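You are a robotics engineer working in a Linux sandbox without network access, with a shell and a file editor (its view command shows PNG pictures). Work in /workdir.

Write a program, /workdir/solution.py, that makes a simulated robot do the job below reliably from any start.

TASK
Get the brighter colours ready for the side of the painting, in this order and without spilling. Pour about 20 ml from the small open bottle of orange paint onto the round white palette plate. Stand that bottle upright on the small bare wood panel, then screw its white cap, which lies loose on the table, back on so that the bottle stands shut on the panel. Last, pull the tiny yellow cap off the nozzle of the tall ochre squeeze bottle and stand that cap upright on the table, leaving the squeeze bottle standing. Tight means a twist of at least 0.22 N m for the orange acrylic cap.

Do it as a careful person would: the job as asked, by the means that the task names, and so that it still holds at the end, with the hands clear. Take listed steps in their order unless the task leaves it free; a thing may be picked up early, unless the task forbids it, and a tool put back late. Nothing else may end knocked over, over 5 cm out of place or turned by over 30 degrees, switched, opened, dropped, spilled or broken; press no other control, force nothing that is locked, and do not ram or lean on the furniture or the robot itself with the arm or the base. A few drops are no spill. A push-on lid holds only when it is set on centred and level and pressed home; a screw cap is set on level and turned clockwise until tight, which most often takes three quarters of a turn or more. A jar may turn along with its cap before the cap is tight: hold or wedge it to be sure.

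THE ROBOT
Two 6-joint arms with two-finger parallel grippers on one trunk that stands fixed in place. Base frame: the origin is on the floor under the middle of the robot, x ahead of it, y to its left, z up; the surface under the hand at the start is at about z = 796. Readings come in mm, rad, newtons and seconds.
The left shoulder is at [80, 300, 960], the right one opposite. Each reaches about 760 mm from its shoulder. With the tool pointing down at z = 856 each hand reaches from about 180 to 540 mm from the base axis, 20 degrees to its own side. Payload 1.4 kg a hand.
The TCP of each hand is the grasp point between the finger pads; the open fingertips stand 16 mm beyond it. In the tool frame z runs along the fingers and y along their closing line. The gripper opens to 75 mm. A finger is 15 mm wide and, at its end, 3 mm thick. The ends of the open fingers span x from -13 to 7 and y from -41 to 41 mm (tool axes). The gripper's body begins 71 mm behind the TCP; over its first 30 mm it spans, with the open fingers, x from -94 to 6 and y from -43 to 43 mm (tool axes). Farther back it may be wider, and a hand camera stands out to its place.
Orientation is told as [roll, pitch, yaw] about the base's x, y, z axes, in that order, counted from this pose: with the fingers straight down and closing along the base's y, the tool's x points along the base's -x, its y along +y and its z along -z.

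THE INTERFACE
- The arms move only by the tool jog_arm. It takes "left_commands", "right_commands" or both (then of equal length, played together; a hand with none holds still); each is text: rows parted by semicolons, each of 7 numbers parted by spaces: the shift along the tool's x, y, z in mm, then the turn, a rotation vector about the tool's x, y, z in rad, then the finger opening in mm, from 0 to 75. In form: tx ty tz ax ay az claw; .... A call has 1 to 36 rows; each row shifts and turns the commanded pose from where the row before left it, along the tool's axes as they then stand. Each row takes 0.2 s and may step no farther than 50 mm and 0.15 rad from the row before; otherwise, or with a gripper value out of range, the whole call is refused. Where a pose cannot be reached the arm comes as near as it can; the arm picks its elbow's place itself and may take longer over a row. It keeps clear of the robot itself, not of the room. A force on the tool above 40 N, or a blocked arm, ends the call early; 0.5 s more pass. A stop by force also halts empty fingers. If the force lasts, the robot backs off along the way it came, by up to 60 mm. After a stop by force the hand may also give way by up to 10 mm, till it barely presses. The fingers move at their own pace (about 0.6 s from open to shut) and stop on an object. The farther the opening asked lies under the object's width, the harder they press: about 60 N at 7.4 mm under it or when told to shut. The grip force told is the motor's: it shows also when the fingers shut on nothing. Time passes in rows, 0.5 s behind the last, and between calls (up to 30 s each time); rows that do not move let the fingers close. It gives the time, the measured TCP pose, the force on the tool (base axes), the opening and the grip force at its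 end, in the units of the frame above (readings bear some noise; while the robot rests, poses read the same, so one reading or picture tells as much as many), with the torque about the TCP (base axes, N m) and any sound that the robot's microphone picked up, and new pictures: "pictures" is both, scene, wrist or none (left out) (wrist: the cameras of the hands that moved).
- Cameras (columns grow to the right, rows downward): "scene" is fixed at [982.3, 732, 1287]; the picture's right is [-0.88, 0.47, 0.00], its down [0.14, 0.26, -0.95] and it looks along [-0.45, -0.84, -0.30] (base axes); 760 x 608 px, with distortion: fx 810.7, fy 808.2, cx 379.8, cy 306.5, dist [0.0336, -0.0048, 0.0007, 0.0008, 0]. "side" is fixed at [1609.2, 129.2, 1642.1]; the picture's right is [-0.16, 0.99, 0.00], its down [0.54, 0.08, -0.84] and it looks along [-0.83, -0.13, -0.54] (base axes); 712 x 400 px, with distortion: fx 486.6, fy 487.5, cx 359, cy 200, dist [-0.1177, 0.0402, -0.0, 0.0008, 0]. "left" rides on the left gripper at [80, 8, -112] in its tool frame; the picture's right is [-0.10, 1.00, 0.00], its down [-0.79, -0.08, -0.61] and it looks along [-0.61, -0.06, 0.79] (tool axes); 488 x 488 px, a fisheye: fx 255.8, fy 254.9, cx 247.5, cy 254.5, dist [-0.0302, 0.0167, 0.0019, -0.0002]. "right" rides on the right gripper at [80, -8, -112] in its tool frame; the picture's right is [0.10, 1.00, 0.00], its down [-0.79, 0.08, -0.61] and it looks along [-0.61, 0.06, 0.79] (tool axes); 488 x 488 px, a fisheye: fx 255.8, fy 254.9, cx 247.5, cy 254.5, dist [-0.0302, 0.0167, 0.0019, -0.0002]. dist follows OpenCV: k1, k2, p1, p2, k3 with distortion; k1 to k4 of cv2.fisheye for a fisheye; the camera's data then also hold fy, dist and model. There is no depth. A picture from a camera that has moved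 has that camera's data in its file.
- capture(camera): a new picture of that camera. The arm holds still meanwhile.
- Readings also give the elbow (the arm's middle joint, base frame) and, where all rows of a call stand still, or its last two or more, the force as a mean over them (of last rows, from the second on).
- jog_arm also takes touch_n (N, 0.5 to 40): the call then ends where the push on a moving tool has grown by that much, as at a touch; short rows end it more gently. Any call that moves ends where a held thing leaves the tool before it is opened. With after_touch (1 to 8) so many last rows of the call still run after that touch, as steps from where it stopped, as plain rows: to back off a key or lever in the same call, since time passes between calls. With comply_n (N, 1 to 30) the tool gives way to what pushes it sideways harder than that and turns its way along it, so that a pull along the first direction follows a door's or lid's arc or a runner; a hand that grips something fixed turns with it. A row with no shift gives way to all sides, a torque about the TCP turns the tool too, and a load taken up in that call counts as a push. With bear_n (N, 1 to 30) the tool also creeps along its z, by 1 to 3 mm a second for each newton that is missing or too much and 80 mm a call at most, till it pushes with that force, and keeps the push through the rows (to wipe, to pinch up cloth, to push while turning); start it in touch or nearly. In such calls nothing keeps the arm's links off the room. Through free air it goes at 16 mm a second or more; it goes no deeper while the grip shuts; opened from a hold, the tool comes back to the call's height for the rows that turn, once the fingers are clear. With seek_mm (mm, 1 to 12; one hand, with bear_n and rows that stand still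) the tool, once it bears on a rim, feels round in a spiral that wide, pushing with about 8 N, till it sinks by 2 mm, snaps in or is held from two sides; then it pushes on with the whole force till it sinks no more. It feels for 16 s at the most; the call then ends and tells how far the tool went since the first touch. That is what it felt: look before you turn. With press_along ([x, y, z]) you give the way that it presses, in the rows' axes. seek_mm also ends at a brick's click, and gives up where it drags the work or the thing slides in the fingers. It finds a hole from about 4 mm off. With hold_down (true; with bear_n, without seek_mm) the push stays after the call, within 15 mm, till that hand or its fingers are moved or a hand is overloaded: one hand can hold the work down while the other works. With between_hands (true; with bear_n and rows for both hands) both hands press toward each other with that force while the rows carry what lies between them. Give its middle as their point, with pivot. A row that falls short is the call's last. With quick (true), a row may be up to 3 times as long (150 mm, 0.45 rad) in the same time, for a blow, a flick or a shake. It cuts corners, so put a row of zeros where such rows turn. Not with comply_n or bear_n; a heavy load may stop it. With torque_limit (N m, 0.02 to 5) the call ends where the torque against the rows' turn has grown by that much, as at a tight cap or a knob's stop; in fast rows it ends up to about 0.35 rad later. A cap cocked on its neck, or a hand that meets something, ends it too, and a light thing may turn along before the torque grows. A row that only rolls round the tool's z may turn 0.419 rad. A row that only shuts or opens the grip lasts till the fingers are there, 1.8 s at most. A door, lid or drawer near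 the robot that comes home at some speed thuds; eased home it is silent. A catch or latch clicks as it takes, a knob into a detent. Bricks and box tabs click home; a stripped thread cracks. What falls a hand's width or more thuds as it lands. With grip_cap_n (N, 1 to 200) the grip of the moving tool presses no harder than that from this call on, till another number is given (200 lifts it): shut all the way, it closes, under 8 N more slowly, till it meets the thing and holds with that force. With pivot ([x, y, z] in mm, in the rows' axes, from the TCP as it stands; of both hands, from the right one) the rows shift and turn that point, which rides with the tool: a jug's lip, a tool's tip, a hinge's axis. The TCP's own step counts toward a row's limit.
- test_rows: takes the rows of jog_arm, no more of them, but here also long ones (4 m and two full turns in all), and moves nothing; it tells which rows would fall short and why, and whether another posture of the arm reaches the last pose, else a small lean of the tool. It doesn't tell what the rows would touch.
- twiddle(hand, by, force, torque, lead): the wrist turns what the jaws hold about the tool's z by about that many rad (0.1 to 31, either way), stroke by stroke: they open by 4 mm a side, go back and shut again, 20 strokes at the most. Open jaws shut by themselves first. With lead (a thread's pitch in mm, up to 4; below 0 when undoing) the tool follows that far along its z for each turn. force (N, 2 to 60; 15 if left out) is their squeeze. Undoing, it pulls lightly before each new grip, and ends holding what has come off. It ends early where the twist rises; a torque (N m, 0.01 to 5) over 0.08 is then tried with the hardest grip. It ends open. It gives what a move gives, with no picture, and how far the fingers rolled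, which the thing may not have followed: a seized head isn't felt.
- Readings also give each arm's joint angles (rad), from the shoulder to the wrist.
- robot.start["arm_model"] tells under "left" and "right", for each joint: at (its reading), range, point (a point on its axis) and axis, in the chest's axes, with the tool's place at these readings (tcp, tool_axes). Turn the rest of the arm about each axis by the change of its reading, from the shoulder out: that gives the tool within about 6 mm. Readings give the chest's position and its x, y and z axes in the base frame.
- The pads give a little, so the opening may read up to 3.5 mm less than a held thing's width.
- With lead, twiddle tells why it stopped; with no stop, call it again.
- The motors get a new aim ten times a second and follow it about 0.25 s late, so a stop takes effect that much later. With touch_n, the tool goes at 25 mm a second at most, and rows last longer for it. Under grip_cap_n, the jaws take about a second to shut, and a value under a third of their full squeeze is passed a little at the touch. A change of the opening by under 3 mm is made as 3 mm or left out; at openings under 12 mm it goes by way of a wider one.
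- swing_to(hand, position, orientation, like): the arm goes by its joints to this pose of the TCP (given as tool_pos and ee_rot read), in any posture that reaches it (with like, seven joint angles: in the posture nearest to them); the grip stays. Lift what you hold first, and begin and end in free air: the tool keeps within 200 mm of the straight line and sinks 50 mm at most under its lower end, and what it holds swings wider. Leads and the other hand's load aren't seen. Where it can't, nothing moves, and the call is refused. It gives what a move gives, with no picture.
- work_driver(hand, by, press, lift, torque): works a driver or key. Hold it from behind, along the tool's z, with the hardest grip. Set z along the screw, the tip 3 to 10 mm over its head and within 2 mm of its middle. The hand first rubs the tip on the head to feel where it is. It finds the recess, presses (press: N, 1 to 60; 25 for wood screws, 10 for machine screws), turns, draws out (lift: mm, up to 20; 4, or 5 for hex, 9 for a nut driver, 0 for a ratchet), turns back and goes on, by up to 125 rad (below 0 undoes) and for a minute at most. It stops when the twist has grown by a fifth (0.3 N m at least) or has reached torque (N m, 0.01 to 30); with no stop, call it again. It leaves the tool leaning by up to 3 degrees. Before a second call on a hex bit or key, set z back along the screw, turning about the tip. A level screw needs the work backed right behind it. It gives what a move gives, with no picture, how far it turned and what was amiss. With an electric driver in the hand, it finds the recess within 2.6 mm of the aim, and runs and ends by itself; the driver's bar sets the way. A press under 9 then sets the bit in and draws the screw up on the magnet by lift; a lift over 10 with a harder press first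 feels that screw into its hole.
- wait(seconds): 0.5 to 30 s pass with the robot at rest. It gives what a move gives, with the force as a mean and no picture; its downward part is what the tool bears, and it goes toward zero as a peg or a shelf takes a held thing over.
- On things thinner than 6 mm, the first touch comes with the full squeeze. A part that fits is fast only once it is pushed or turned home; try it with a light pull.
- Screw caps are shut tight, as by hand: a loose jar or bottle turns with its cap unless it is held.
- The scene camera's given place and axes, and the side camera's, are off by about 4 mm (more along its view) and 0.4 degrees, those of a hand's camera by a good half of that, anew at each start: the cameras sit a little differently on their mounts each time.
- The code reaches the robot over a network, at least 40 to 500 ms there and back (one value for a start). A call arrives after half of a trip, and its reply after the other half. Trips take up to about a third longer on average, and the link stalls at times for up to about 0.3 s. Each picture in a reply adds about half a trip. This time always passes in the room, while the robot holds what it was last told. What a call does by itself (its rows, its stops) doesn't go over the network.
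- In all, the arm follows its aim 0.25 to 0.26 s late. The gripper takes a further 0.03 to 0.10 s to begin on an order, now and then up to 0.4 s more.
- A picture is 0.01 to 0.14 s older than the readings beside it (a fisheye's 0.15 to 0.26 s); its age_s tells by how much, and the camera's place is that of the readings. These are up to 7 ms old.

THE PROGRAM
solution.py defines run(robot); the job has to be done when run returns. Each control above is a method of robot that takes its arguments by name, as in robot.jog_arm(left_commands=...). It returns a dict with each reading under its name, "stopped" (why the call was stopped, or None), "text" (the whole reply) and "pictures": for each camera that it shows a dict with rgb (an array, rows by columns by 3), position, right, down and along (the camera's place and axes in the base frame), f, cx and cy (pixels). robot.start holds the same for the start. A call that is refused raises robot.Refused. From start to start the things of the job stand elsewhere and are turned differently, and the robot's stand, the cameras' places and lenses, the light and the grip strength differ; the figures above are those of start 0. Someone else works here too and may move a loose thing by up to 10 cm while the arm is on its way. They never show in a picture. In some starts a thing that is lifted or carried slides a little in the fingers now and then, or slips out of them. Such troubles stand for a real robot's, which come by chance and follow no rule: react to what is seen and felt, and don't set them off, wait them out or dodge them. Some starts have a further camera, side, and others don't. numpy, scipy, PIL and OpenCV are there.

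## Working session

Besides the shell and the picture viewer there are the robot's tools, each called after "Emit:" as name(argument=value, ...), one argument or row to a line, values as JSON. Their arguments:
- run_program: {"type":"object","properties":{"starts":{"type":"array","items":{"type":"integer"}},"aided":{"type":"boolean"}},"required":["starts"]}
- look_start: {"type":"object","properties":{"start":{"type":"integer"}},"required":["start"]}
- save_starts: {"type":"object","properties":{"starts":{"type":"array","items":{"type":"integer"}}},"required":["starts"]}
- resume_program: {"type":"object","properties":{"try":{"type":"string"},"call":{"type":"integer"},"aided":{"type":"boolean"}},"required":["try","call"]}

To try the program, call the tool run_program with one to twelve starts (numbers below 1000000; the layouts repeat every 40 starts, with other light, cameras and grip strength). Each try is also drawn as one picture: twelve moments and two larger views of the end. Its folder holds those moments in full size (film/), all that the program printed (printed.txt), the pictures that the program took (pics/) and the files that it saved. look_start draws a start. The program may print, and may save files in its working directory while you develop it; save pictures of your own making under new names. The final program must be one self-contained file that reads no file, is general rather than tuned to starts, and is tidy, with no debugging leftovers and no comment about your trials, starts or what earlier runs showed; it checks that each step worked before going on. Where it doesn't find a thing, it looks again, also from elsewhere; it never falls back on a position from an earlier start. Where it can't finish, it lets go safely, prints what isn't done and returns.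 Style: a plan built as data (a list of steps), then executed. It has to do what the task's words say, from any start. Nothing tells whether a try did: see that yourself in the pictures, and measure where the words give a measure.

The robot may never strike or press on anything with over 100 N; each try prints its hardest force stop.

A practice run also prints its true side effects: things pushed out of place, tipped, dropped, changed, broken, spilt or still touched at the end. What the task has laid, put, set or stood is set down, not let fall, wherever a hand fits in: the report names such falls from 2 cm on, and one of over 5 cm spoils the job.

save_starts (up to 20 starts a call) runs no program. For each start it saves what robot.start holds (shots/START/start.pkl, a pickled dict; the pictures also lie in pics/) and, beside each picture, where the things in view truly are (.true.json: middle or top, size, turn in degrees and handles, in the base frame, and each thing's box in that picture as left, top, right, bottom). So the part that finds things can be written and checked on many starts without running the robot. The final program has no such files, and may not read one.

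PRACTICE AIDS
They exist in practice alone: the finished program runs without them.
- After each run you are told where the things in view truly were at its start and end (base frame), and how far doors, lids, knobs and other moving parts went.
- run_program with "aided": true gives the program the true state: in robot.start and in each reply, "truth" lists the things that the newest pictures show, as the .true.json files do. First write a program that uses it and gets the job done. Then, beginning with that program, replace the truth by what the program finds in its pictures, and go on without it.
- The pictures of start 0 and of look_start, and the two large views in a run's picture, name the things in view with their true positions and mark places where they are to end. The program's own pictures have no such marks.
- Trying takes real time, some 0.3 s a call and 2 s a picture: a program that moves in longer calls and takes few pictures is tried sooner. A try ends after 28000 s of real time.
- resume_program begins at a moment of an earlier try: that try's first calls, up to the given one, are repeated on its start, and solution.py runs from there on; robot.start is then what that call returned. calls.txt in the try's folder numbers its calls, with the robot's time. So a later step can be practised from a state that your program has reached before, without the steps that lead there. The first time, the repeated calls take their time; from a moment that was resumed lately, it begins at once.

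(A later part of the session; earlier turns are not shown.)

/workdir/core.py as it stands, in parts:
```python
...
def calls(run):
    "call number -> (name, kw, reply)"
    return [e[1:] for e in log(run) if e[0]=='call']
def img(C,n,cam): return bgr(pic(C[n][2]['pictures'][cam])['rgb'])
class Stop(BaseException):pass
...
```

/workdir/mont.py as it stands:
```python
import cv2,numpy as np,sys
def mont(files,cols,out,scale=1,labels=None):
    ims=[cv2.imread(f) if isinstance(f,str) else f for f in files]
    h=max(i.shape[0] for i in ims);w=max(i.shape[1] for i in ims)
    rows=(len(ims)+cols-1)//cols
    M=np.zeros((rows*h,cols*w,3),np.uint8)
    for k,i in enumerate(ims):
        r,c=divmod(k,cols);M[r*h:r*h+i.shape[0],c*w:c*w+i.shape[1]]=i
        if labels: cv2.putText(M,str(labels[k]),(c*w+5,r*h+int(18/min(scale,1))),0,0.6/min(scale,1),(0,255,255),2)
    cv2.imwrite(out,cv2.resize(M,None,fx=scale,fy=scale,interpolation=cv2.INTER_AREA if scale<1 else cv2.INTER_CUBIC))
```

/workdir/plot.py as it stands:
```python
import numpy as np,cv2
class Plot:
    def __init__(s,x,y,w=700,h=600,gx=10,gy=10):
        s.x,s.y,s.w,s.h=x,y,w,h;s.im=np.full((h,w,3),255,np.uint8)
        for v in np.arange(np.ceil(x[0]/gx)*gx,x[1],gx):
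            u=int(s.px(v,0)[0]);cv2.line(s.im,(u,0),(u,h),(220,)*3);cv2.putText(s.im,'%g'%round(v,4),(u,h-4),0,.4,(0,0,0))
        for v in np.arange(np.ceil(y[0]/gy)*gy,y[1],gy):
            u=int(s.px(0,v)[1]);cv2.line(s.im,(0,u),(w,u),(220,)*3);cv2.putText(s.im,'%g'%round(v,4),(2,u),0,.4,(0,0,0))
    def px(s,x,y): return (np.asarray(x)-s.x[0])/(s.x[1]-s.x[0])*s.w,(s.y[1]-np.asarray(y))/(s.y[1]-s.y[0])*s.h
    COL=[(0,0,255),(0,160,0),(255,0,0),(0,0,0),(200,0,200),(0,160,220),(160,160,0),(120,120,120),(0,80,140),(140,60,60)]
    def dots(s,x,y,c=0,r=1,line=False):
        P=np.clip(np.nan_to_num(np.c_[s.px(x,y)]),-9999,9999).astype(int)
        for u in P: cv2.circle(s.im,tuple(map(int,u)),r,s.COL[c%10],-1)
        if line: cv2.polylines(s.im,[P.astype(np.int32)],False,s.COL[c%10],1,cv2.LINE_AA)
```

Emit:
run_program(
  starts=[419,420,422,423,424,425,426,427,429,430,431,432],
)

```text
start 419: the program ran to its end; ended at 323 s after 213 calls; force stops 0; side effects: none; picture: runs/034_start419/film.png
truly, at the start (base frame, mm): orange acrylic bottle middle [413.0, 2.0, 871.0], turned 176.0 degrees; palette plate middle [800.0, -152.0, 816.0], turned -90.0 degrees; bare wood panel middle [504.0, -188.0, 804.0], turned 99.0 degrees; yellow paint squeeze bottle middle [655.0, -262.0, 903.0], turned -90.0 degrees; orange acrylic cap middle [500.0, -310.0, 808.0], turned -90.0 degrees; green flat brush middle [452.0, 407.0, 810.0], turned 28.0 degrees; nozzle cap middle [655.0, -262.0, 1005.0], turned -90.0 degrees; taped painting middle [670.0, 208.0, 802.0], turned -92.0 degrees; paper towel roll middle [691.0, -363.0, 939.0], turned -90.0 degrees; roll's loose sheet middle [689.0, -398.0, 940.0], its own corners [[732.0, -357.0, 801.0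], [636.0, -388.0, 800.0], [627.0, -379.0, 1076.0], [726.0, -346.0, 1078.0]], 7% lying open; black pencil middle [605.0, 538.0, 804.0], turned 4.0 degrees; red tube plug middle [546.0, 596.0, 810.0], turned 12.0 degrees; gesso jar lid middle [488.0, 638.0, 829.0], turned -90.0 degrees; gesso jar middle [488.0, 638.0, 816.0], turned -90.0 degrees; clear brush guard middle [617.0, 582.0, 806.0], turned 13.0 degrees; brown pointed brush middle [623.0, 614.0, 808.0], turned -168.0 degrees
truly, at the end (base frame, mm): orange acrylic bottle middle [508.0, -189.0, 875.0], turned 65.0 degrees; palette plate middle [800.0, -152.0, 816.0], turned -90.0 degrees; bare wood panel middle [505.0, -188.0, 804.0], turned 99.0 degrees; yellow paint squeeze bottle middle [655.0, -262.0, 903.0], turned -90.0 degrees; orange acrylic cap middle [508.0, -189.0, 937.0], turned 3.0 degrees; green flat brush middle [452.0, 407.0, 810.0], turned 28.0 degrees; nozzle cap middle [503.0, -314.0, 805.0], turned 1.0 degrees; taped painting middle [670.0, 208.0, 802.0], turned -92.0 degrees; paper towel roll middle [691.0, -363.0, 939.0], turned -90.0 degrees; roll's loose sheet middle [689.0, -398.0, 940.0], its own corners [[732.0, -357.0, 801.0], [636.0, -388.0, 800.0], [627.0, -379.0, 1076.0], [726.0, -346.0, 1078.0]], 7% lying open; black pencil middle [605.0, 538.0, 804.0], turned 4.0 degrees; red tube plug middle [546.0, 596.0, 810.0], turned 12.0 degrees; clear brush guard middle [617.0, 582.0, 806.0], turned 13.0 degrees; brown pointed brush middle [623.0, 614.0, 808.0], turned -168.0 degrees; clear brush tube middle [621.0, 613.0, 810.0], turned 12.0 degrees; pink eraser middle [575.0, 654.0, 806.0], turned -76.0 degrees
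truly, parts that move: pail's wire loop turns from 0 (shut) to 85 (open) degrees: -0 at the start, -0 to -0 on the way, -0 at the end
About 18 ml of paint lie on the plate.
The white cap is tight: it stood a twist of 0.64 N m.
All done.

start 420: the program ran to its end; ended at 314 s after 196 calls; force stops 0; side effects: none; picture: runs/034_start420/film.png
truly, at the start (base frame, mm): orange acrylic bottle middle [415.0, -23.0, 871.0], turned -53.0 degrees; palette plate middle [800.0, -202.0, 816.0], turned -90.0 degrees; bare wood panel middle [490.0, -235.0, 804.0], turned 0.0 degrees; yellow paint squeeze bottle middle [574.0, -417.0, 903.0], turned 114.0 degrees; green flat brush middle [452.0, 357.0, 810.0], turned 28.0 degrees; orange acrylic cap middle [500.0, -360.0, 808.0], turned -90.0 degrees; nozzle cap middle [574.0, -417.0, 1005.0], turned 114.0 degrees; black pencil middle [605.0, 488.0, 804.0], turned 4.0 degrees; red tube plug middle [546.0, 546.0, 810.0], turned 12.0 degrees; gesso jar lid middle [488.0, 588.0, 829.0], turned -90.0 degrees; gesso jar middle [488.0, 588.0, 816.0], turned -90.0 degrees; paper towel roll middle [691.0, -413.0, 939.0], turned -90.0 degrees; taped painting middle [670.0, 158.0, 802.0], turned -92.0 degrees; clear brush guard middle [617.0, 532.0, 806.0], turned 13.0 degrees; roll's loose sheet middle [689.0, -448.0, 940.0], its own corners [[732.0, -407.0, 801.0], [636.0, -438.0, 800.0], [627.0, -429.0, 1076.0], [726.0, -396.0, 1078.0]], 7% lying open; brown pointed brush middle [623.0, 564.0, 808.0], turned -168.0 degrees
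truly, at the end (base frame, mm): orange acrylic bottle middle [494.0, -210.0, 875.0], turned -87.0 degrees; palette plate middle [800.0, -202.0, 816.0], turned -90.0 degrees; bare wood panel middle [490.0, -235.0, 804.0], turned 0.0 degrees; yellow paint squeeze bottle middle [574.0, -417.0, 903.0], turned 115.0 degrees; green flat brush middle [452.0, 357.0, 810.0], turned 28.0 degrees; orange acrylic cap middle [494.0, -210.0, 937.0], turned 103.0 degrees; nozzle cap middle [506.0, -361.0, 805.0], turned 95.0 degrees; black pencil middle [605.0, 488.0, 804.0], turned 4.0 degrees; red tube plug middle [546.0, 546.0, 810.0], turned 12.0 degrees; gesso jar lid middle [488.0, 588.0, 829.0], turned -90.0 degrees; gesso jar middle [488.0, 588.0, 816.0], turned -90.0 degrees; taped painting middle [670.0, 158.0, 802.0], turned -92.0 degrees; paper towel roll middle [691.0, -413.0, 939.0], turned -90.0 degrees; clear brush guard middle [617.0, 532.0, 806.0], turned 13.0 degrees; roll's loose sheet middle [689.0, -448.0, 940.0], its own corners [[732.0, -407.0, 801.0], [636.0, -438.0, 800.0], [627.0, -429.0, 1076.0], [726.0, -396.0, 1078.0]], 7% lying open; brown pointed brush middle [623.0, 564.0, 808.0], turned -168.0 degrees
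truly, parts that move: pail's wire loop turns from 0 (shut) to 85 (open) degrees: -0 at the start, -0 to -0 on the way, -0 at the end
About 19 ml of paint lie on the plate.
The white cap is tight: it stood a twist of 0.67 N m.
All done.

start 422: the program ran to its end; ended at 365 s after 226 calls; force stops 0; side effects: none; picture: runs/034_start422/film.png
truly, at the start (base frame, mm): orange acrylic bottle middle [386.0, -44.0, 871.0], turned 159.0 degrees; palette plate middle [800.0, -202.0, 816.0], turned -90.0 degrees; bare wood panel middle [516.0, -241.0, 804.0], turned -168.0 degrees; yellow paint squeeze bottle middle [587.0, -408.0, 903.0], turned 166.0 degrees; green flat brush middle [452.0, 357.0, 810.0], turned 28.0 degrees; orange acrylic cap middle [500.0, -360.0, 808.0], turned -90.0 degrees; nozzle cap middle [587.0, -408.0, 1005.0], turned 166.0 degrees; black pencil middle [605.0, 488.0, 804.0], turned 4.0 degrees; red tube plug middle [546.0, 546.0, 810.0], turned 12.0 degrees; gesso jar lid middle [488.0, 588.0, 829.0], turned -90.0 degrees; gesso jar middle [488.0, 588.0, 816.0], turned -90.0 degrees; taped painting middle [670.0, 158.0, 802.0], turned -92.0 degrees; paper towel roll middle [691.0, -413.0, 939.0], turned -90.0 degrees; clear brush guard middle [617.0, 532.0, 806.0], turned 13.0 degrees; roll's loose sheet middle [689.0, -448.0, 940.0], its own corners [[732.0, -407.0, 801.0], [636.0, -438.0, 800.0], [627.0, -429.0, 1076.0], [726.0, -396.0, 1078.0]], 7% lying open; brown pointed brush middle [623.0, 564.0, 808.0], turned -168.0 degrees
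truly, at the end (base frame, mm): orange acrylic bottle middle [501.0, -222.0, 875.0], turned 113.0 degrees; palette plate middle [800.0, -202.0, 816.0], turned -90.0 degrees; bare wood panel middle [517.0, -240.0, 804.0], turned -168.0 degrees; yellow paint squeeze bottle middle [587.0, -408.0, 903.0], turned 166.0 degrees; green flat brush middle [452.0, 357.0, 810.0], turned 28.0 degrees; orange acrylic cap middle [501.0, -222.0, 937.0], turned 79.0 degrees; nozzle cap middle [506.0, -361.0, 805.0], turned 157.0 degrees; black pencil middle [605.0, 488.0, 804.0], turned 4.0 degrees; red tube plug middle [546.0, 546.0, 810.0], turned 12.0 degrees; gesso jar lid middle [488.0, 588.0, 829.0], turned -90.0 degrees; gesso jar middle [488.0, 588.0, 816.0], turned -90.0 degrees; taped painting middle [670.0, 158.0, 802.0], turned -92.0 degrees; paper towel roll middle [691.0, -413.0, 939.0], turned -90.0 degrees; clear brush guard middle [617.0, 532.0, 806.0], turned 13.0 degrees; roll's loose sheet middle [689.0, -448.0, 940.0], its own corners [[732.0, -407.0, 801.0], [636.0, -438.0, 800.0], [627.0, -429.0, 1076.0], [726.0, -396.0, 1078.0]], 7% lying open; brown pointed brush middle [623.0, 564.0, 808.0], turned -168.0 degrees
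truly, parts that move: pail's wire loop turns from 0 (shut) to 85 (open) degrees: -0 at the start, -0 to -0 on the way, -0 at the end
  (call 22) Could not take the orange bottle: the right arm was stopped: stopped in row 6 (right hand): the held thing left the tool; the commanded pose is now the measured one.
About 20 ml of paint lie on the plate.
The white cap is tight: it stood a twist of 0.86 N m.
All done.

start 423: the program ran to its end; ended at 329 s after 220 calls; force stops 0; side effects: none; picture: runs/034_start423/film.png
truly, at the start (base frame, mm): orange acrylic bottle middle [401.0, -36.0, 871.0], turned -76.0 degrees; palette plate middle [800.0, -152.0, 816.0], turned -90.0 degrees; bare wood panel middle [490.0, -185.0, 804.0], turned 0.0 degrees; yellow paint squeeze bottle middle [575.0, -368.0, 903.0], turned -94.0 degrees; orange acrylic cap middle [500.0, -310.0, 808.0], turned -90.0 degrees; green flat brush middle [452.0, 407.0, 810.0], turned 28.0 degrees; nozzle cap middle [575.0, -368.0, 1005.0], turned -94.0 degrees; taped painting middle [670.0, 208.0, 802.0], turned -92.0 degrees; paper towel roll middle [691.0, -363.0, 939.0], turned -90.0 degrees; roll's loose sheet middle [689.0, -398.0, 940.0], its own corners [[732.0, -357.0, 801.0], [636.0, -388.0, 800.0], [627.0, -379.0, 1076.0], [726.0, -346.0, 1078.0]], 7% lying open; black pencil middle [605.0, 538.0, 804.0], turned 4.0 degrees; red tube plug middle [546.0, 596.0, 810.0], turned 12.0 degrees; gesso jar lid middle [488.0, 638.0, 829.0], turned -90.0 degrees; gesso jar middle [488.0, 638.0, 816.0], turned -90.0 degrees; clear brush guard middle [617.0, 582.0, 806.0], turned 13.0 degrees; brown pointed brush middle [623.0, 614.0, 808.0], turned -168.0 degrees
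truly, at the end (base frame, mm): orange acrylic bottle middle [500.0, -188.0, 875.0], turned 162.0 degrees; palette plate middle [800.0, -152.0, 816.0], turned -90.0 degrees; bare wood panel middle [490.0, -185.0, 804.0], turned 0.0 degrees; yellow paint squeeze bottle middle [575.0, -368.0, 903.0], turned -94.0 degrees; orange acrylic cap middle [500.0, -188.0, 937.0], turned 88.0 degrees; green flat brush middle [452.0, 407.0, 810.0], turned 28.0 degrees; nozzle cap middle [501.0, -311.0, 805.0], turned -103.0 degrees; taped painting middle [670.0, 208.0, 802.0], turned -92.0 degrees; paper towel roll middle [691.0, -363.0, 939.0], turned -90.0 degrees; roll's loose sheet middle [689.0, -398.0, 940.0], its own corners [[732.0, -357.0, 801.0], [636.0, -388.0, 800.0], [627.0, -379.0, 1076.0], [726.0, -346.0, 1078.0]], 7% lying open; black pencil middle [605.0, 538.0, 804.0], turned 4.0 degrees; red tube plug middle [546.0, 596.0, 810.0], turned 12.0 degrees; clear brush guard middle [617.0, 582.0, 806.0], turned 13.0 degrees; brown pointed brush middle [623.0, 614.0, 808.0], turned -168.0 degrees; clear brush tube middle [621.0, 613.0, 810.0], turned 12.0 degrees; pink eraser middle [575.0, 654.0, 806.0], turned -76.0 degrees
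truly, parts that move: pail's wire loop turns from 0 (shut) to 85 (open) degrees: -0 at the start, -0 to -0 on the way, -0 at the end
About 22 ml of paint lie on the plate.
The white cap is tight: it stood a twist of 0.59 N m.
All done.

start 424: the program ran to its end; ended at 380 s after 240 calls; force stops 0; side effects: none; picture: runs/034_start424/film.png
truly, at the start (base frame, mm): orange acrylic bottle middle [730.0, -95.0, 871.0], turned 59.0 degrees; palette plate middle [598.0, -500.0, 816.0], turned -180.0 degrees; bare wood panel middle [550.0, -218.0, 804.0], turned 13.0 degrees; yellow paint squeeze bottle middle [488.0, -355.0, 903.0], turned 180.0 degrees; orange acrylic cap middle [440.0, -200.0, 808.0], turned -180.0 degrees; paper towel roll middle [387.0, -391.0, 939.0], turned 180.0 degrees; roll's loose sheet middle [352.0, -389.0, 940.0], its own corners [[393.0, -432.0, 801.0], [362.0, -336.0, 800.0], [370.0, -327.0, 1076.0], [404.0, -426.0, 1078.0]], 7% lying open; nozzle cap middle [488.0, -355.0, 1005.0], turned 180.0 degrees; black flat brush middle [349.0, -522.0, 902.0], turned -3.0 degrees; wide wash brush middle [345.0, -545.0, 901.0], turned -10.0 degrees; water pail middle [402.0, -550.0, 856.0], turned 180.0 degrees; pail's wire loop middle [407.0, -645.0, 898.0], turned to -0.0 degrees (shut 0.0, open 85.0)
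truly, at the end (base frame, mm): orange acrylic bottle middle [562.0, -199.0, 875.0], turned 4.0 degrees; palette plate middle [598.0, -500.0, 816.0], turned 180.0 degrees; bare wood panel middle [550.0, -218.0, 804.0], turned 13.0 degrees; yellow paint squeeze bottle middle [488.0, -354.0, 903.0], turned -180.0 degrees; orange acrylic cap middle [562.0, -199.0, 937.0], turned -32.0 degrees; nozzle cap middle [441.0, -197.0, 805.0], turned -148.0 degrees; paper towel roll middle [387.0, -391.0, 939.0], turned 180.0 degrees; roll's loose sheet middle [352.0, -389.0, 940.0], its own corners [[393.0, -432.0, 801.0], [362.0, -336.0, 800.0], [370.0, -327.0, 1076.0], [404.0, -426.0, 1078.0]], 7% lying open; black flat brush middle [349.0, -522.0, 902.0], turned -3.0 degrees
truly, parts that move: pail's wire loop turns from 0 (shut) to 85 (open) degrees: -0 at the start, -0 to -0 on the way, -0 at the end; teal spray bottle trigger turns from 0 (shut) to 18 (open) degrees: -0 at the start, -0 to -0 on the way, -0 at the end
About 19 ml of paint lie on the plate.
The white cap is tight: it stood a twist of 0.58 N m.
All done.

start 425: the program ran to its end; ended at 434 s after 263 calls; force stops 0; side effects: none; picture: runs/034_start425/film.png
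truly, at the start (base frame, mm): orange acrylic bottle middle [470.0, -20.0, 871.0], turned -90.0 degrees; palette plate middle [750.0, -152.0, 816.0], turned -90.0 degrees; bare wood panel middle [440.0, -185.0, 804.0], turned 0.0 degrees; yellow paint squeeze bottle middle [569.0, -155.0, 903.0], turned -72.0 degrees; orange acrylic cap middle [450.0, -310.0, 808.0], turned -90.0 degrees; green flat brush middle [402.0, 407.0, 810.0], turned 28.0 degrees; nozzle cap middle [569.0, -155.0, 1005.0], turned -72.0 degrees; taped painting middle [620.0, 208.0, 802.0], turned -92.0 degrees; paper towel roll middle [641.0, -363.0, 939.0], turned -90.0 degrees; roll's loose sheet middle [639.0, -398.0, 940.0], its own corners [[682.0, -357.0, 801.0], [586.0, -388.0, 800.0], [577.0, -379.0, 1076.0], [676.0, -346.0, 1078.0]], 7% lying open; black pencil middle [555.0, 538.0, 804.0], turned 4.0 degrees; red tube plug middle [496.0, 596.0, 810.0], turned 12.0 degrees; clear brush guard middle [567.0, 582.0, 806.0], turned 13.0 degrees; gesso jar lid middle [438.0, 638.0, 829.0], turned -90.0 degrees; gesso jar middle [438.0, 638.0, 816.0], turned -90.0 degrees; brown pointed brush middle [573.0, 614.0, 808.0], turned -168.0 degrees
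truly, at the end (base frame, mm): orange acrylic bottle middle [439.0, -186.0, 875.0], turned -86.0 degrees; palette plate middle [750.0, -152.0, 816.0], turned -90.0 degrees; bare wood panel middle [441.0, -185.0, 804.0], turned 0.0 degrees; yellow paint squeeze bottle middle [569.0, -155.0, 903.0], turned -72.0 degrees; orange acrylic cap middle [439.0, -186.0, 937.0], turned 0.0 degrees; green flat brush middle [402.0, 407.0, 810.0], turned 28.0 degrees; nozzle cap middle [448.0, -326.0, 805.0], turned -28.0 degrees; taped painting middle [620.0, 208.0, 802.0], turned -92.0 degrees; paper towel roll middle [641.0, -363.0, 939.0], turned -90.0 degrees; roll's loose sheet middle [639.0, -398.0, 940.0], its own corners [[682.0, -357.0, 801.0], [586.0, -388.0, 800.0], [577.0, -379.0, 1076.0], [676.0, -346.0, 1078.0]], 7% lying open; black pencil middle [555.0, 538.0, 804.0], turned 4.0 degrees; clear brush guard middle [567.0, 582.0, 806.0], turned 13.0 degrees; gesso jar lid middle [438.0, 638.0, 829.0], turned -90.0 degrees; gesso jar middle [438.0, 638.0, 816.0], turned -90.0 degrees; brown pointed brush middle [573.0, 614.0, 808.0], turned -168.0 degrees; clear brush tube middle [571.0, 613.0, 810.0], turned 12.0 degrees
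truly, parts that move: pail's wire loop turns from 0 (shut) to 85 (open) degrees: -0 at the start, -0 to -0 on the way, -0 at the end; teal spray bottle trigger turns from 0 (shut) to 18 (open) degrees: -0 at the start, -0 to -0 on the way, -0 at the end
About 20 ml of paint lie on the plate.
The white cap is tight: it stood a twist of 0.58 N m.
  (call 259) Could not stand the yellow cap on the table: the tip is not seen standing upright.
  (call 259) Could not stand the yellow cap on the table: the tip is no longer in the hand.
Not done: stand the yellow cap on the table; take the hands away.

start 426: the program ran to its end; ended at 318 s after 190 calls; force stops 0; side effects: none; picture: runs/034_start426/film.png
truly, at the start (base frame, mm): orange acrylic bottle middle [369.0, -42.0, 871.0], turned -40.0 degrees; palette plate middle [750.0, -152.0, 816.0], turned -90.0 degrees; bare wood panel middle [451.0, -186.0, 804.0], turned 175.0 degrees; yellow paint squeeze bottle middle [580.0, -275.0, 903.0], turned -179.0 degrees; orange acrylic cap middle [450.0, -310.0, 808.0], turned -90.0 degrees; green flat brush middle [402.0, 407.0, 810.0], turned 28.0 degrees; nozzle cap middle [580.0, -275.0, 1005.0], turned -179.0 degrees; taped painting middle [620.0, 208.0, 802.0], turned -92.0 degrees; paper towel roll middle [641.0, -363.0, 939.0], turned -90.0 degrees; roll's loose sheet middle [639.0, -398.0, 940.0], its own corners [[682.0, -357.0, 801.0], [586.0, -388.0, 800.0], [577.0, -379.0, 1076.0], [676.0, -346.0, 1078.0]], 7% lying open; black pencil middle [555.0, 538.0, 804.0], turned 4.0 degrees; red tube plug middle [496.0, 596.0, 810.0], turned 12.0 degrees; clear brush guard middle [567.0, 582.0, 806.0], turned 13.0 degrees; gesso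 jar lid middle [438.0, 638.0, 829.0], turned -90.0 degrees; gesso jar middle [438.0, 638.0, 816.0], turned -90.0 degrees; brown pointed brush middle [573.0, 614.0, 808.0], turned -168.0 degrees
truly, at the end (base frame, mm): orange acrylic bottle middle [454.0, -186.0, 875.0], turned -72.0 degrees; palette plate middle [750.0, -152.0, 816.0], turned -90.0 degrees; bare wood panel middle [452.0, -186.0, 804.0], turned 175.0 degrees; yellow paint squeeze bottle middle [579.0, -275.0, 903.0], turned -179.0 degrees; orange acrylic cap middle [454.0, -186.0, 937.0], turned 23.0 degrees; green flat brush middle [402.0, 407.0, 810.0], turned 28.0 degrees; nozzle cap middle [450.0, -311.0, 805.0], turned -88.0 degrees; taped painting middle [620.0, 208.0, 802.0], turned -92.0 degrees; paper towel roll middle [641.0, -363.0, 939.0], turned -90.0 degrees; roll's loose sheet middle [639.0, -398.0, 940.0], its own corners [[682.0, -357.0, 801.0], [586.0, -388.0, 800.0], [577.0, -379.0, 1076.0], [676.0, -346.0, 1078.0]], 7% lying open; black pencil middle [555.0, 538.0, 804.0], turned 4.0 degrees; red tube plug middle [496.0, 596.0, 810.0], turned 12.0 degrees; clear brush guard middle [567.0, 582.0, 806.0], turned 13.0 degrees; gesso jar lid middle [438.0, 638.0, 829.0], turned -90.0 degrees; gesso jar middle [438.0, 638.0, 816.0], turned -90.0 degrees; brown pointed brush middle [573.0, 614.0, 808.0], turned -168.0 degrees
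truly, parts that move: pail's wire loop turns from 0 (shut) to 85 (open) degrees: -0 at the start, -0 to -0 on the way, -0 at the end
About 18 ml of paint lie on the plate.
The white cap is tight: it stood a twist of 0.58 N m.
All done.

start 427: the program ran to its end; ended at 288 s after 184 calls; force stops 0; side effects: none; picture: runs/034_start427/film.png
truly, at the start (base frame, mm): orange acrylic bottle middle [352.0, -65.0, 871.0], turned -72.0 degrees; palette plate middle [750.0, -202.0, 816.0], turned -90.0 degrees; bare wood panel middle [434.0, -244.0, 804.0], turned -101.0 degrees; yellow paint squeeze bottle middle [575.0, -319.0, 903.0], turned -86.0 degrees; green flat brush middle [402.0, 357.0, 810.0], turned 28.0 degrees; orange acrylic cap middle [450.0, -360.0, 808.0], turned -90.0 degrees; nozzle cap middle [575.0, -319.0, 1005.0], turned -86.0 degrees; black pencil middle [555.0, 488.0, 804.0], turned 4.0 degrees; paper towel roll middle [641.0, -413.0, 939.0], turned -90.0 degrees; red tube plug middle [496.0, 546.0, 810.0], turned 12.0 degrees; taped painting middle [620.0, 158.0, 802.0], turned -92.0 degrees; roll's loose sheet middle [639.0, -448.0, 940.0], its own corners [[682.0, -407.0, 801.0], [586.0, -438.0, 800.0], [577.0, -429.0, 1076.0], [676.0, -396.0, 1078.0]], 7% lying open; gesso jar lid middle [438.0, 588.0, 829.0], turned -90.0 degrees; clear brush guard middle [567.0, 532.0, 806.0], turned 13.0 degrees; gesso jar middle [438.0, 588.0, 816.0], turned -90.0 degrees; brown pointed brush middle [573.0, 564.0, 808.0], turned -168.0 degrees
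truly, at the end (base frame, mm): orange acrylic bottle middle [438.0, -247.0, 875.0], turned 143.0 degrees; palette plate middle [750.0, -202.0, 816.0], turned -90.0 degrees; bare wood panel middle [434.0, -244.0, 804.0], turned -101.0 degrees; yellow paint squeeze bottle middle [575.0, -319.0, 903.0], turned -86.0 degrees; orange acrylic cap middle [438.0, -247.0, 937.0], turned 9.0 degrees; green flat brush middle [402.0, 357.0, 810.0], turned 28.0 degrees; black pencil middle [555.0, 488.0, 804.0], turned 4.0 degrees; nozzle cap middle [451.0, -361.0, 805.0], turned 2.0 degrees; taped painting middle [620.0, 158.0, 802.0], turned -92.0 degrees; paper towel roll middle [641.0, -413.0, 939.0], turned -90.0 degrees; red tube plug middle [496.0, 546.0, 810.0], turned 12.0 degrees; gesso jar lid middle [438.0, 588.0, 829.0], turned -90.0 degrees; roll's loose sheet middle [639.0, -448.0, 940.0], its own corners [[682.0, -407.0, 801.0], [586.0, -438.0, 800.0], [577.0, -429.0, 1076.0], [676.0, -396.0, 1078.0]], 7% lying open; clear brush guard middle [567.0, 532.0, 806.0], turned 13.0 degrees; gesso jar middle [438.0, 588.0, 816.0], turned -90.0 degrees; brown pointed brush middle [573.0, 564.0, 808.0], turned -168.0 degrees
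truly, parts that move: pail's wire loop turns from 0 (shut) to 85 (open) degrees: -0 at the start, -0 to -0 on the way, -0 at the end
About 19 ml of paint lie on the plate.
The white cap is tight: it stood a twist of 0.69 N m.
All done.

start 429: the program ran to its end; ended at 322 s after 203 calls; force stops 0; side effects: none; picture: runs/034_start429/film.png
truly, at the start (base frame, mm): orange acrylic bottle middle [520.0, -70.0, 871.0], turned -90.0 degrees; palette plate middle [800.0, -202.0, 816.0], turned -90.0 degrees; bare wood panel middle [490.0, -235.0, 804.0], turned 0.0 degrees; yellow paint squeeze bottle middle [614.0, -259.0, 903.0], turned -108.0 degrees; green flat brush middle [452.0, 357.0, 810.0], turned 28.0 degrees; orange acrylic cap middle [500.0, -360.0, 808.0], turned -90.0 degrees; nozzle cap middle [614.0, -259.0, 1005.0], turned -108.0 degrees; black pencil middle [605.0, 488.0, 804.0], turned 4.0 degrees; red tube plug middle [546.0, 546.0, 810.0], turned 12.0 degrees; gesso jar lid middle [488.0, 588.0, 829.0], turned -90.0 degrees; gesso jar middle [488.0, 588.0, 816.0], turned -90.0 degrees; taped painting middle [670.0, 158.0, 802.0], turned -92.0 degrees; paper towel roll middle [691.0, -413.0, 939.0], turned -90.0 degrees; clear brush guard middle [617.0, 532.0, 806.0], turned 13.0 degrees; roll's loose sheet middle [689.0, -448.0, 940.0], its own corners [[732.0, -407.0, 801.0], [636.0, -438.0, 800.0], [627.0, -429.0, 1076.0], [726.0, -396.0, 1078.0]], 7% lying open; brown pointed brush middle [623.0, 564.0, 808.0], turned -168.0 degrees
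truly, at the end (base frame, mm): orange acrylic bottle middle [478.0, -218.0, 875.0], turned -86.0 degrees; palette plate middle [800.0, -202.0, 816.0], turned -90.0 degrees; bare wood panel middle [491.0, -235.0, 804.0], turned 0.0 degrees; yellow paint squeeze bottle middle [614.0, -259.0, 903.0], turned -108.0 degrees; orange acrylic cap middle [478.0, -218.0, 937.0], turned 23.0 degrees; green flat brush middle [452.0, 357.0, 810.0], turned 28.0 degrees; nozzle cap middle [496.0, -364.0, 805.0], turned -62.0 degrees; black pencil middle [605.0, 488.0, 804.0], turned 4.0 degrees; red tube plug middle [546.0, 546.0, 810.0], turned 12.0 degrees; gesso jar lid middle [488.0, 588.0, 829.0], turned -90.0 degrees; gesso jar middle [488.0, 588.0, 816.0], turned -90.0 degrees; taped painting middle [670.0, 158.0, 802.0], turned -92.0 degrees; clear brush guard middle [617.0, 532.0, 806.0], turned 13.0 degrees; paper towel roll middle [691.0, -413.0, 939.0], turned -90.0 degrees; roll's loose sheet middle [689.0, -448.0, 940.0], its own corners [[732.0, -407.0, 801.0], [636.0, -438.0, 800.0], [627.0, -429.0, 1076.0], [726.0, -396.0, 1078.0]], 7% lying open; brown pointed brush middle [623.0, 564.0, 808.0], turned -168.0 degrees
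truly, parts that move: pail's wire loop turns from 0 (shut) to 85 (open) degrees: -0 at the start, -0 to -0 on the way, -0 at the end
  (call 20) Could not take the orange bottle: the right arm was stopped: stopped in row 6 (right hand): the held thing left the tool; the commanded pose is now the measured one.
About 20 ml of paint lie on the plate.
The white cap is tight: it stood a twist of 0.70 N m.
All done.

start 430: the program ran to its end; ended at 365 s after 225 calls; force stops 0; side effects: none; picture: runs/034_start430/film.png
truly, at the start (base frame, mm): orange acrylic bottle middle [418.0, -38.0, 871.0], turned 63.0 degrees; palette plate middle [800.0, -202.0, 816.0], turned -90.0 degrees; bare wood panel middle [517.0, -229.0, 804.0], turned -100.0 degrees; yellow paint squeeze bottle middle [580.0, -365.0, 903.0], turned 58.0 degrees; green flat brush middle [452.0, 357.0, 810.0], turned 28.0 degrees; orange acrylic cap middle [500.0, -360.0, 808.0], turned -90.0 degrees; nozzle cap middle [580.0, -365.0, 1005.0], turned 58.0 degrees; black pencil middle [605.0, 488.0, 804.0], turned 4.0 degrees; red tube plug middle [546.0, 546.0, 810.0], turned 12.0 degrees; gesso jar lid middle [488.0, 588.0, 829.0], turned -90.0 degrees; gesso jar middle [488.0, 588.0, 816.0], turned -90.0 degrees; taped painting middle [670.0, 158.0, 802.0], turned -92.0 degrees; paper towel roll middle [691.0, -413.0, 939.0], turned -90.0 degrees; clear brush guard middle [617.0, 532.0, 806.0], turned 13.0 degrees; roll's loose sheet middle [689.0, -448.0, 940.0], its own corners [[732.0, -407.0, 801.0], [636.0, -438.0, 800.0], [627.0, -429.0, 1076.0], [726.0, -396.0, 1078.0]], 7% lying open; brown pointed brush middle [623.0, 564.0, 808.0], turned -168.0 degrees
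truly, at the end (base frame, mm): orange acrylic bottle middle [510.0, -201.0, 875.0], turned 15.0 degrees; palette plate middle [800.0, -202.0, 816.0], turned -90.0 degrees; bare wood panel middle [518.0, -228.0, 804.0], turned -100.0 degrees; yellow paint squeeze bottle middle [580.0, -366.0, 903.0], turned 58.0 degrees; green flat brush middle [452.0, 357.0, 810.0], turned 28.0 degrees; orange acrylic cap middle [510.0, -201.0, 937.0], turned 76.0 degrees; nozzle cap middle [501.0, -361.0, 805.0], turned 76.0 degrees; black pencil middle [605.0, 488.0, 804.0], turned 4.0 degrees; red tube plug middle [546.0, 546.0, 810.0], turned 12.0 degrees; gesso jar lid middle [488.0, 588.0, 829.0], turned -90.0 degrees; gesso jar middle [488.0, 588.0, 816.0], turned -90.0 degrees; paper towel roll middle [691.0, -413.0, 939.0], turned -90.0 degrees; taped painting middle [670.0, 158.0, 802.0], turned -92.0 degrees; clear brush guard middle [617.0, 532.0, 806.0], turned 13.0 degrees; roll's loose sheet middle [689.0, -448.0, 940.0], its own corners [[732.0, -407.0, 801.0], [636.0, -438.0, 800.0], [627.0, -429.0, 1076.0], [726.0, -396.0, 1078.0]], 7% lying open; brown pointed brush middle [623.0, 564.0, 808.0], turned -168.0 degrees
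truly, parts that move: pail's wire loop turns from 0 (shut) to 85 (open) degrees: -0 at the start, -0 to -0 on the way, -0 at the end
  (call 20) Could not take the orange bottle: the right arm was stopped: stopped in row 7 (right hand): the held thing left the tool; the commanded pose is now the measured one.
About 20 ml of paint lie on the plate.
The white cap is tight: it stood a twist of 0.56 N m.
All done.

start 431: the program ran to its end; ended at 290 s after 194 calls; force stops 0; side effects: none; picture: runs/034_start431/film.png
truly, at the start (base frame, mm): orange acrylic bottle middle [520.0, -20.0, 871.0], turned -90.0 degrees; palette plate middle [800.0, -152.0, 816.0], turned -90.0 degrees; bare wood panel middle [515.0, -203.0, 804.0], turned -76.0 degrees; yellow paint squeeze bottle middle [575.0, -344.0, 903.0], turned -58.0 degrees; orange acrylic cap middle [500.0, -310.0, 808.0], turned -90.0 degrees; green flat brush middle [452.0, 407.0, 810.0], turned 28.0 degrees; nozzle cap middle [575.0, -344.0, 1005.0], turned -58.0 degrees; taped painting middle [670.0, 208.0, 802.0], turned -92.0 degrees; paper towel roll middle [691.0, -363.0, 939.0], turned -90.0 degrees; roll's loose sheet middle [689.0, -398.0, 940.0], its own corners [[732.0, -357.0, 801.0], [636.0, -388.0, 800.0], [627.0, -379.0, 1076.0], [726.0, -346.0, 1078.0]], 7% lying open; black pencil middle [605.0, 538.0, 804.0], turned 4.0 degrees; red tube plug middle [546.0, 596.0, 810.0], turned 12.0 degrees; gesso jar lid middle [488.0, 638.0, 829.0], turned -90.0 degrees; gesso jar middle [488.0, 638.0, 816.0], turned -90.0 degrees; clear brush guard middle [617.0, 582.0, 806.0], turned 13.0 degrees; brown pointed brush middle [623.0, 614.0, 808.0], turned -168.0 degrees
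truly, at the end (base frame, mm): orange acrylic bottle middle [506.0, -196.0, 875.0], turned -175.0 degrees; palette plate middle [800.0, -152.0, 816.0], turned -90.0 degrees; bare wood panel middle [515.0, -203.0, 804.0], turned -76.0 degrees; yellow paint squeeze bottle middle [574.0, -344.0, 903.0], turned -58.0 degrees; orange acrylic cap middle [506.0, -196.0, 937.0], turned 82.0 degrees; green flat brush middle [452.0, 407.0, 810.0], turned 28.0 degrees; nozzle cap middle [499.0, -314.0, 805.0], turned -50.0 degrees; taped painting middle [670.0, 208.0, 802.0], turned -92.0 degrees; paper towel roll middle [691.0, -363.0, 939.0], turned -90.0 degrees; roll's loose sheet middle [689.0, -398.0, 940.0], its own corners [[732.0, -357.0, 801.0], [636.0, -388.0, 800.0], [627.0, -379.0, 1076.0], [726.0, -346.0, 1078.0]], 7% lying open; black pencil middle [605.0, 538.0, 804.0], turned 4.0 degrees; red tube plug middle [546.0, 596.0, 810.0], turned 12.0 degrees; clear brush guard middle [617.0, 582.0, 806.0], turned 13.0 degrees; brown pointed brush middle [623.0, 614.0, 808.0], turned -168.0 degrees; clear brush tube middle [621.0, 613.0, 810.0], turned 12.0 degrees; pink eraser middle [575.0, 654.0, 806.0], turned -76.0 degrees
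truly, parts that move: pail's wire loop turns from 0 (shut) to 85 (open) degrees: -0 at the start, -0 to -0 on the way, -0 at the end
About 18 ml of paint lie on the plate.
The white cap is tight: it stood a twist of 0.74 N m.
All done.

start 432: the program ran to its end; ended at 363 s after 222 calls; force stops 0; side effects: none; picture: runs/034_start432/film.png
truly, at the start (base frame, mm): orange acrylic bottle middle [399.0, 28.0, 871.0], turned -23.0 degrees; palette plate middle [800.0, -152.0, 816.0], turned -90.0 degrees; bare wood panel middle [480.0, -200.0, 804.0], turned 5.0 degrees; yellow paint squeeze bottle middle [617.0, -217.0, 903.0], turned 157.0 degrees; orange acrylic cap middle [500.0, -310.0, 808.0], turned -90.0 degrees; green flat brush middle [452.0, 407.0, 810.0], turned 28.0 degrees; nozzle cap middle [617.0, -217.0, 1005.0], turned 157.0 degrees; taped painting middle [670.0, 208.0, 802.0], turned -92.0 degrees; paper towel roll middle [691.0, -363.0, 939.0], turned -90.0 degrees; roll's loose sheet middle [689.0, -398.0, 940.0], its own corners [[732.0, -357.0, 801.0], [636.0, -388.0, 800.0], [627.0, -379.0, 1076.0], [726.0, -346.0, 1078.0]], 7% lying open; black pencil middle [605.0, 538.0, 804.0], turned 4.0 degrees; red tube plug middle [546.0, 596.0, 810.0], turned 12.0 degrees; gesso jar lid middle [488.0, 638.0, 829.0], turned -90.0 degrees; gesso jar middle [488.0, 638.0, 816.0], turned -90.0 degrees; clear brush guard middle [617.0, 582.0, 806.0], turned 13.0 degrees; brown pointed brush middle [623.0, 614.0, 808.0], turned -168.0 degrees
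truly, at the end (base frame, mm): orange acrylic bottle middle [486.0, -208.0, 875.0], turned -149.0 degrees; palette plate middle [800.0, -153.0, 816.0], turned -90.0 degrees; bare wood panel middle [480.0, -200.0, 804.0], turned 5.0 degrees; yellow paint squeeze bottle middle [617.0, -216.0, 903.0], turned 158.0 degrees; orange acrylic cap middle [486.0, -208.0, 937.0], turned -3.0 degrees; green flat brush middle [452.0, 407.0, 810.0], turned 28.0 degrees; nozzle cap middle [502.0, -313.0, 805.0], turned -140.0 degrees; paper towel roll middle [691.0, -363.0, 939.0], turned -90.0 degrees; taped painting middle [670.0, 208.0, 802.0], turned -92.0 degrees; roll's loose sheet middle [689.0, -398.0, 940.0], its own corners [[732.0, -357.0, 801.0], [636.0, -388.0, 800.0], [627.0, -379.0, 1076.0], [726.0, -346.0, 1078.0]], 7% lying open; black pencil middle [605.0, 538.0, 804.0], turned 4.0 degrees; red tube plug middle [546.0, 596.0, 810.0], turned 12.0 degrees; clear brush guard middle [617.0, 582.0, 806.0], turned 13.0 degrees; brown pointed brush middle [623.0, 614.0, 808.0], turned -168.0 degrees; clear brush tube middle [621.0, 613.0, 810.0], turned 12.0 degrees; pink eraser middle [575.0, 654.0, 806.0], turned -76.0 degrees
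truly, parts that move: pail's wire loop turns from 0 (shut) to 85 (open) degrees: -0 at the start, -0 to -0 on the way, -0 at the end
About 21 ml of paint lie on the plate.
The white cap is tight: it stood a twist of 0.74 N m.
All done.
```

```bash
cd /workdir && python3 sm.py 034; awk '/^== stand the yellow/,0' runs/034_start425/trace.txt | grep -v "room share\|right right" | cut -c1-190 | sed 's/cmd-q[^g]*gap/gap/; s/F \[.*\] M \[[^]]*\]//' | head -24; cat > t80.py <<'E'
from core import *
import sys
run=sys.argv[1];C=calls(run);ims=[]
ns=[n for n in range(int(sys.argv[2]),int(sys.argv[3])+1) if 'right' in C[n][2].get('pictures',{})]
for n in ns[-6:]:
    im=img(C,n,'right')[110:290,160:340];im=cv2.resize(im,None,fx=2.3,fy=2.3,interpolation=cv2.INTER_CUBIC)
    cv2.putText(im,str(n),(5,20),0,.7,(0,255,0),2);ims.append(im)
ims+=[0*ims[0]]*(6-len(ims))
cv2.imwrite('v/a.png',np.vstack([np.hstack(ims[i:i+3]) for i in (0,3)]))
E
python3 t80.py 034_start425 240 259
```

```text
start419 sv0:1 | sv3 | tb5 | po20 N:pla [0.2 2.2 4.9 7.6 11.1 15.5 17.9 @82.6] | sb7 N:pan | hb5 | tc7 | seat10 taps1 | scr39 str7 Mz[0.1,0.1,0.1,0.2,-0.1,0.4,0.7] | lg3 | pt24 | st10 | w2
start420 sv0:1 | sv3 | tb5 | po20 N:pla [3.8 7.9 12.0 15.6 18.5 @83.1] | sb7 N:pan | hb6 | tc5 | seat9 taps0 | scr47 str8 Mz[0.1,0.1,0.1,-0.1,0.4,0.6,0.7] | lg3 | pt10 N:squ | st9 | w2
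start422 sv0:1 | sv3 | tb8 P:bot STOP FAILED | tb5 | po21 N:pla [2.2 4.6 8.3 11.9 14.9 17.9 19.5 @82.7] | sb7 N:pan | hb6 | tc9 | seat8 taps0 | scr62 str10 Mz[0.1,0.4,0.4,-0.1,0.4,0.6,1.0] | lg3 | pt6 N:squ | st9 | w2
start423 sv0:1 | sv3 | tb5 | po25 N:pla [1.5 3.9 6.8 10.1 13.6 16.4 18.8 21.7 @85.9] | sb8 N:pan | hb6 | tc12 | seat9 taps0 | scr47 str8 Mz[0.1,0.1,0.3,0.3,0.0,0.4,0.7] | lg3 | pt15 N:squ | st9 | w2
start424 sv0:1 | sv3 | tb6 | po23 N:pla [0.9 2.9 5.7 8.9 13.1 16.9 18.8 @84.4] | sb7 N:pan | hb5 | tc6 | seat6 taps0 | scr87 str13 Mz[0.1,0.1,0.3,0.3,0.0,0.4,0.6] | lg3 N:bot | pt6 N:squ | st9 | w2
start425 sv0:1 | sv3 | tb5 | po25 N:pla [0.4 2.8 5.2 8.9 12.9 17.2 20.0 @87.8] | sb8 N:pan,pan | hb5 | tc9 | seat42 taps9 | scr49 str8 Mz[0.1,0.1,0.4,0.3,-0.0,0.4,0.7] | lg3 N:bot | pt15 | st13 FAILED | st2 FAILED
start426 sv0:1 | sv3 | tb5 | po24 N:pla [0.6 4.3 8.1 12.4 16.0 18.4 @85.5] | sb7 N:pan | hb5 | tc6 | seat7 taps0 | scr34 str6 Mz[0.1,0.1,0.3,0.3,-0.0,0.4,0.7] | lg3 | pt16 | st9 | w2
start427 sv0:1 | sv3 R:cap,cap | tb6 | po23 N:pla [0.2 2.2 5.1 8.9 12.9 16.5 19.0 @85.1] | sb10 N:pan | hb6 | tc5 | seat9 taps0 | scr35 str6 Mz[0.1,0.1,0.3,-0.1,0.3,0.6,0.8] | lg3 | pt6 | st9 | w2
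start429 sv0:1 | sv3 | tb7 P:bot STOP FAILED | tb5 | po23 [0.2 3.2 6.7 10.4 14.3 17.9 20.4 @87.1] | sb8 N:pan | hb5 | tc13 | seat8 taps0 | scr39 str7 Mz[0.1,0.1,0.1,0.2,0.0,0.5,0.8] | lg3 | pt6 | st9 | w2
start430 sv0:1 | sv3 | tb7 P:bot STOP FAILED | tb5 | po21 N:pla [1.1 3.6 6.7 10.2 13.7 16.9 19.7 @82.9] | sb8 N:pan | hb7 | tc8 | seat13 R:cap taps2 | scr46 str8 Mz[0.1,0.1,0.4,0.4,0.1,0.3,0.6] | lg3 | pt13 N:squ | st9 | w2
start431 sv0:1 | sv3 | tb5 | po24 [2.7 5.5 9.1 12.6 16.6 18.0 @86.9] | sb7 N:pan | hb5 | tc5 | seat7 taps0 | scr48 str8 Mz[0.1,0.4,0.3,-0.1,0.4,0.6,0.8] | lg3 | pt9 | st9 | w2
start432 sv0:1 | sv3 | tb5 | po25 N:pla [0.2 3.6 7.1 10.6 14.4 18.1 21.2 @88.6] | sb9 N:pan | hb7 | tc6 | seat18 taps3 | scr49 str7 Mz[0.1,0.1,0.2,0.0,0.4,0.6,0.8] | lg3 | pt10 | st9 | w2
== stand the yellow cap on the table call 240
   fuse #241 scene bottle share 0.86 n 67 [ 4.7 -2.5  5.1  0.4 -0.8 -0. ] 
   fuse #241 scene squeeze share 0.93 n 136 [-6.6  0.6 -3.2  0.7  4.9  0.5] 
   route [[535.0, -210.0, 1048.0], [447.0, -313.0, 867.0]]
 #242 r t 406.7 tcp [ 445.9 -313.3  868.3] gap 8.4    off [ 1.   0.2 -1.   0.4  0.2  1.9]
 #243 r t 408.2 tcp [ 446.6 -313.   867. ] gap 8.4    off [ 0.3 -0.1  0.3  0.2 -0.4  0.5]
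 #245 r t 410.4 tcp [ 447.4 -312.8  830.3] gap 8.4    off [-0.5 -0.3 -1.   0.2  0.1  0.3]
   fuse #246 right tip share 0.83 n 25 [ 13.7  45.  -13.4 -24.4   8.2  -0.5] 
 #247 r t 412.3 tcp [ 441.4 -328.7  830.9] gap 8.4    off [ 0.8  0.1  0.6  0.  -0.3  0.1]
 #248 r t 414.0 tcp [ 441.2 -328.2  820.6] gap 8.4    off [ 1.1 -0.4 -0.1  0.1  0.1  0.1]
 #249 r t 415.5 tcp [ 441.3 -328.9  816.6] gap 8.4    off [ 0.9  0.3 -0.1  0.1  0.   0. ]
 #250 r t 417.1 tcp [ 441.5 -328.6  816. ] gap 8.4    off [ 0.7  0.  -3.5  0.1 -0.   0.1]
 #251 r t 418.6 tcp [ 441.8 -328.5  815.7] gap 8.4    off [ 0.4 -0.1 -7.2 -0.6  0.2  0.3]
 #252 r t 420.1 tcp [ 443.5 -329.5  818.8] gap 8.4    off [-1.3  0.9 -4.6 -0.4  0.1  0.3]
 #253 r t 421.9 tcp [ 443.3 -329.6  818.9] gap 32.5  {'grip_cap_n': 20} 
   put tip [ 449.6 -308.5  805.4] {}
 #254 r t 423.6 tcp [ 441.5 -328.3  836.1] gap 32.5    off [ 0.7 -0.2  3.1 -0.3 -0.3  0.2]
 #256 r t 425.7 tcp [ 440.6 -328.5  860.6] gap 32.5    off [ 1.6 -0.1  3.6 -0.4 -0.5  0.3]
 #258 r t 427.8 tcp [ 441.6 -328.4  886.2] gap 32.5    off [ 0.6 -0.2  3.  -0.2 -0.4  0.3]
FAILED the tip is not seen standing upright
-- err  | 28s l[ 0.1  0.2  0.1  0.4  0.3 -1.3] r[-0.7 -0.4  0.5  0.2  2.4  1.9]
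== stand the yellow cap on the table call 259
FAILED the tip is no longer in the hand
-- err  | 0s l[ 0.1  0.2  0.1  0.4  0.3 -1.3] r[-0.7 -0.4  0.5  0.2  2.4  1.9]
```

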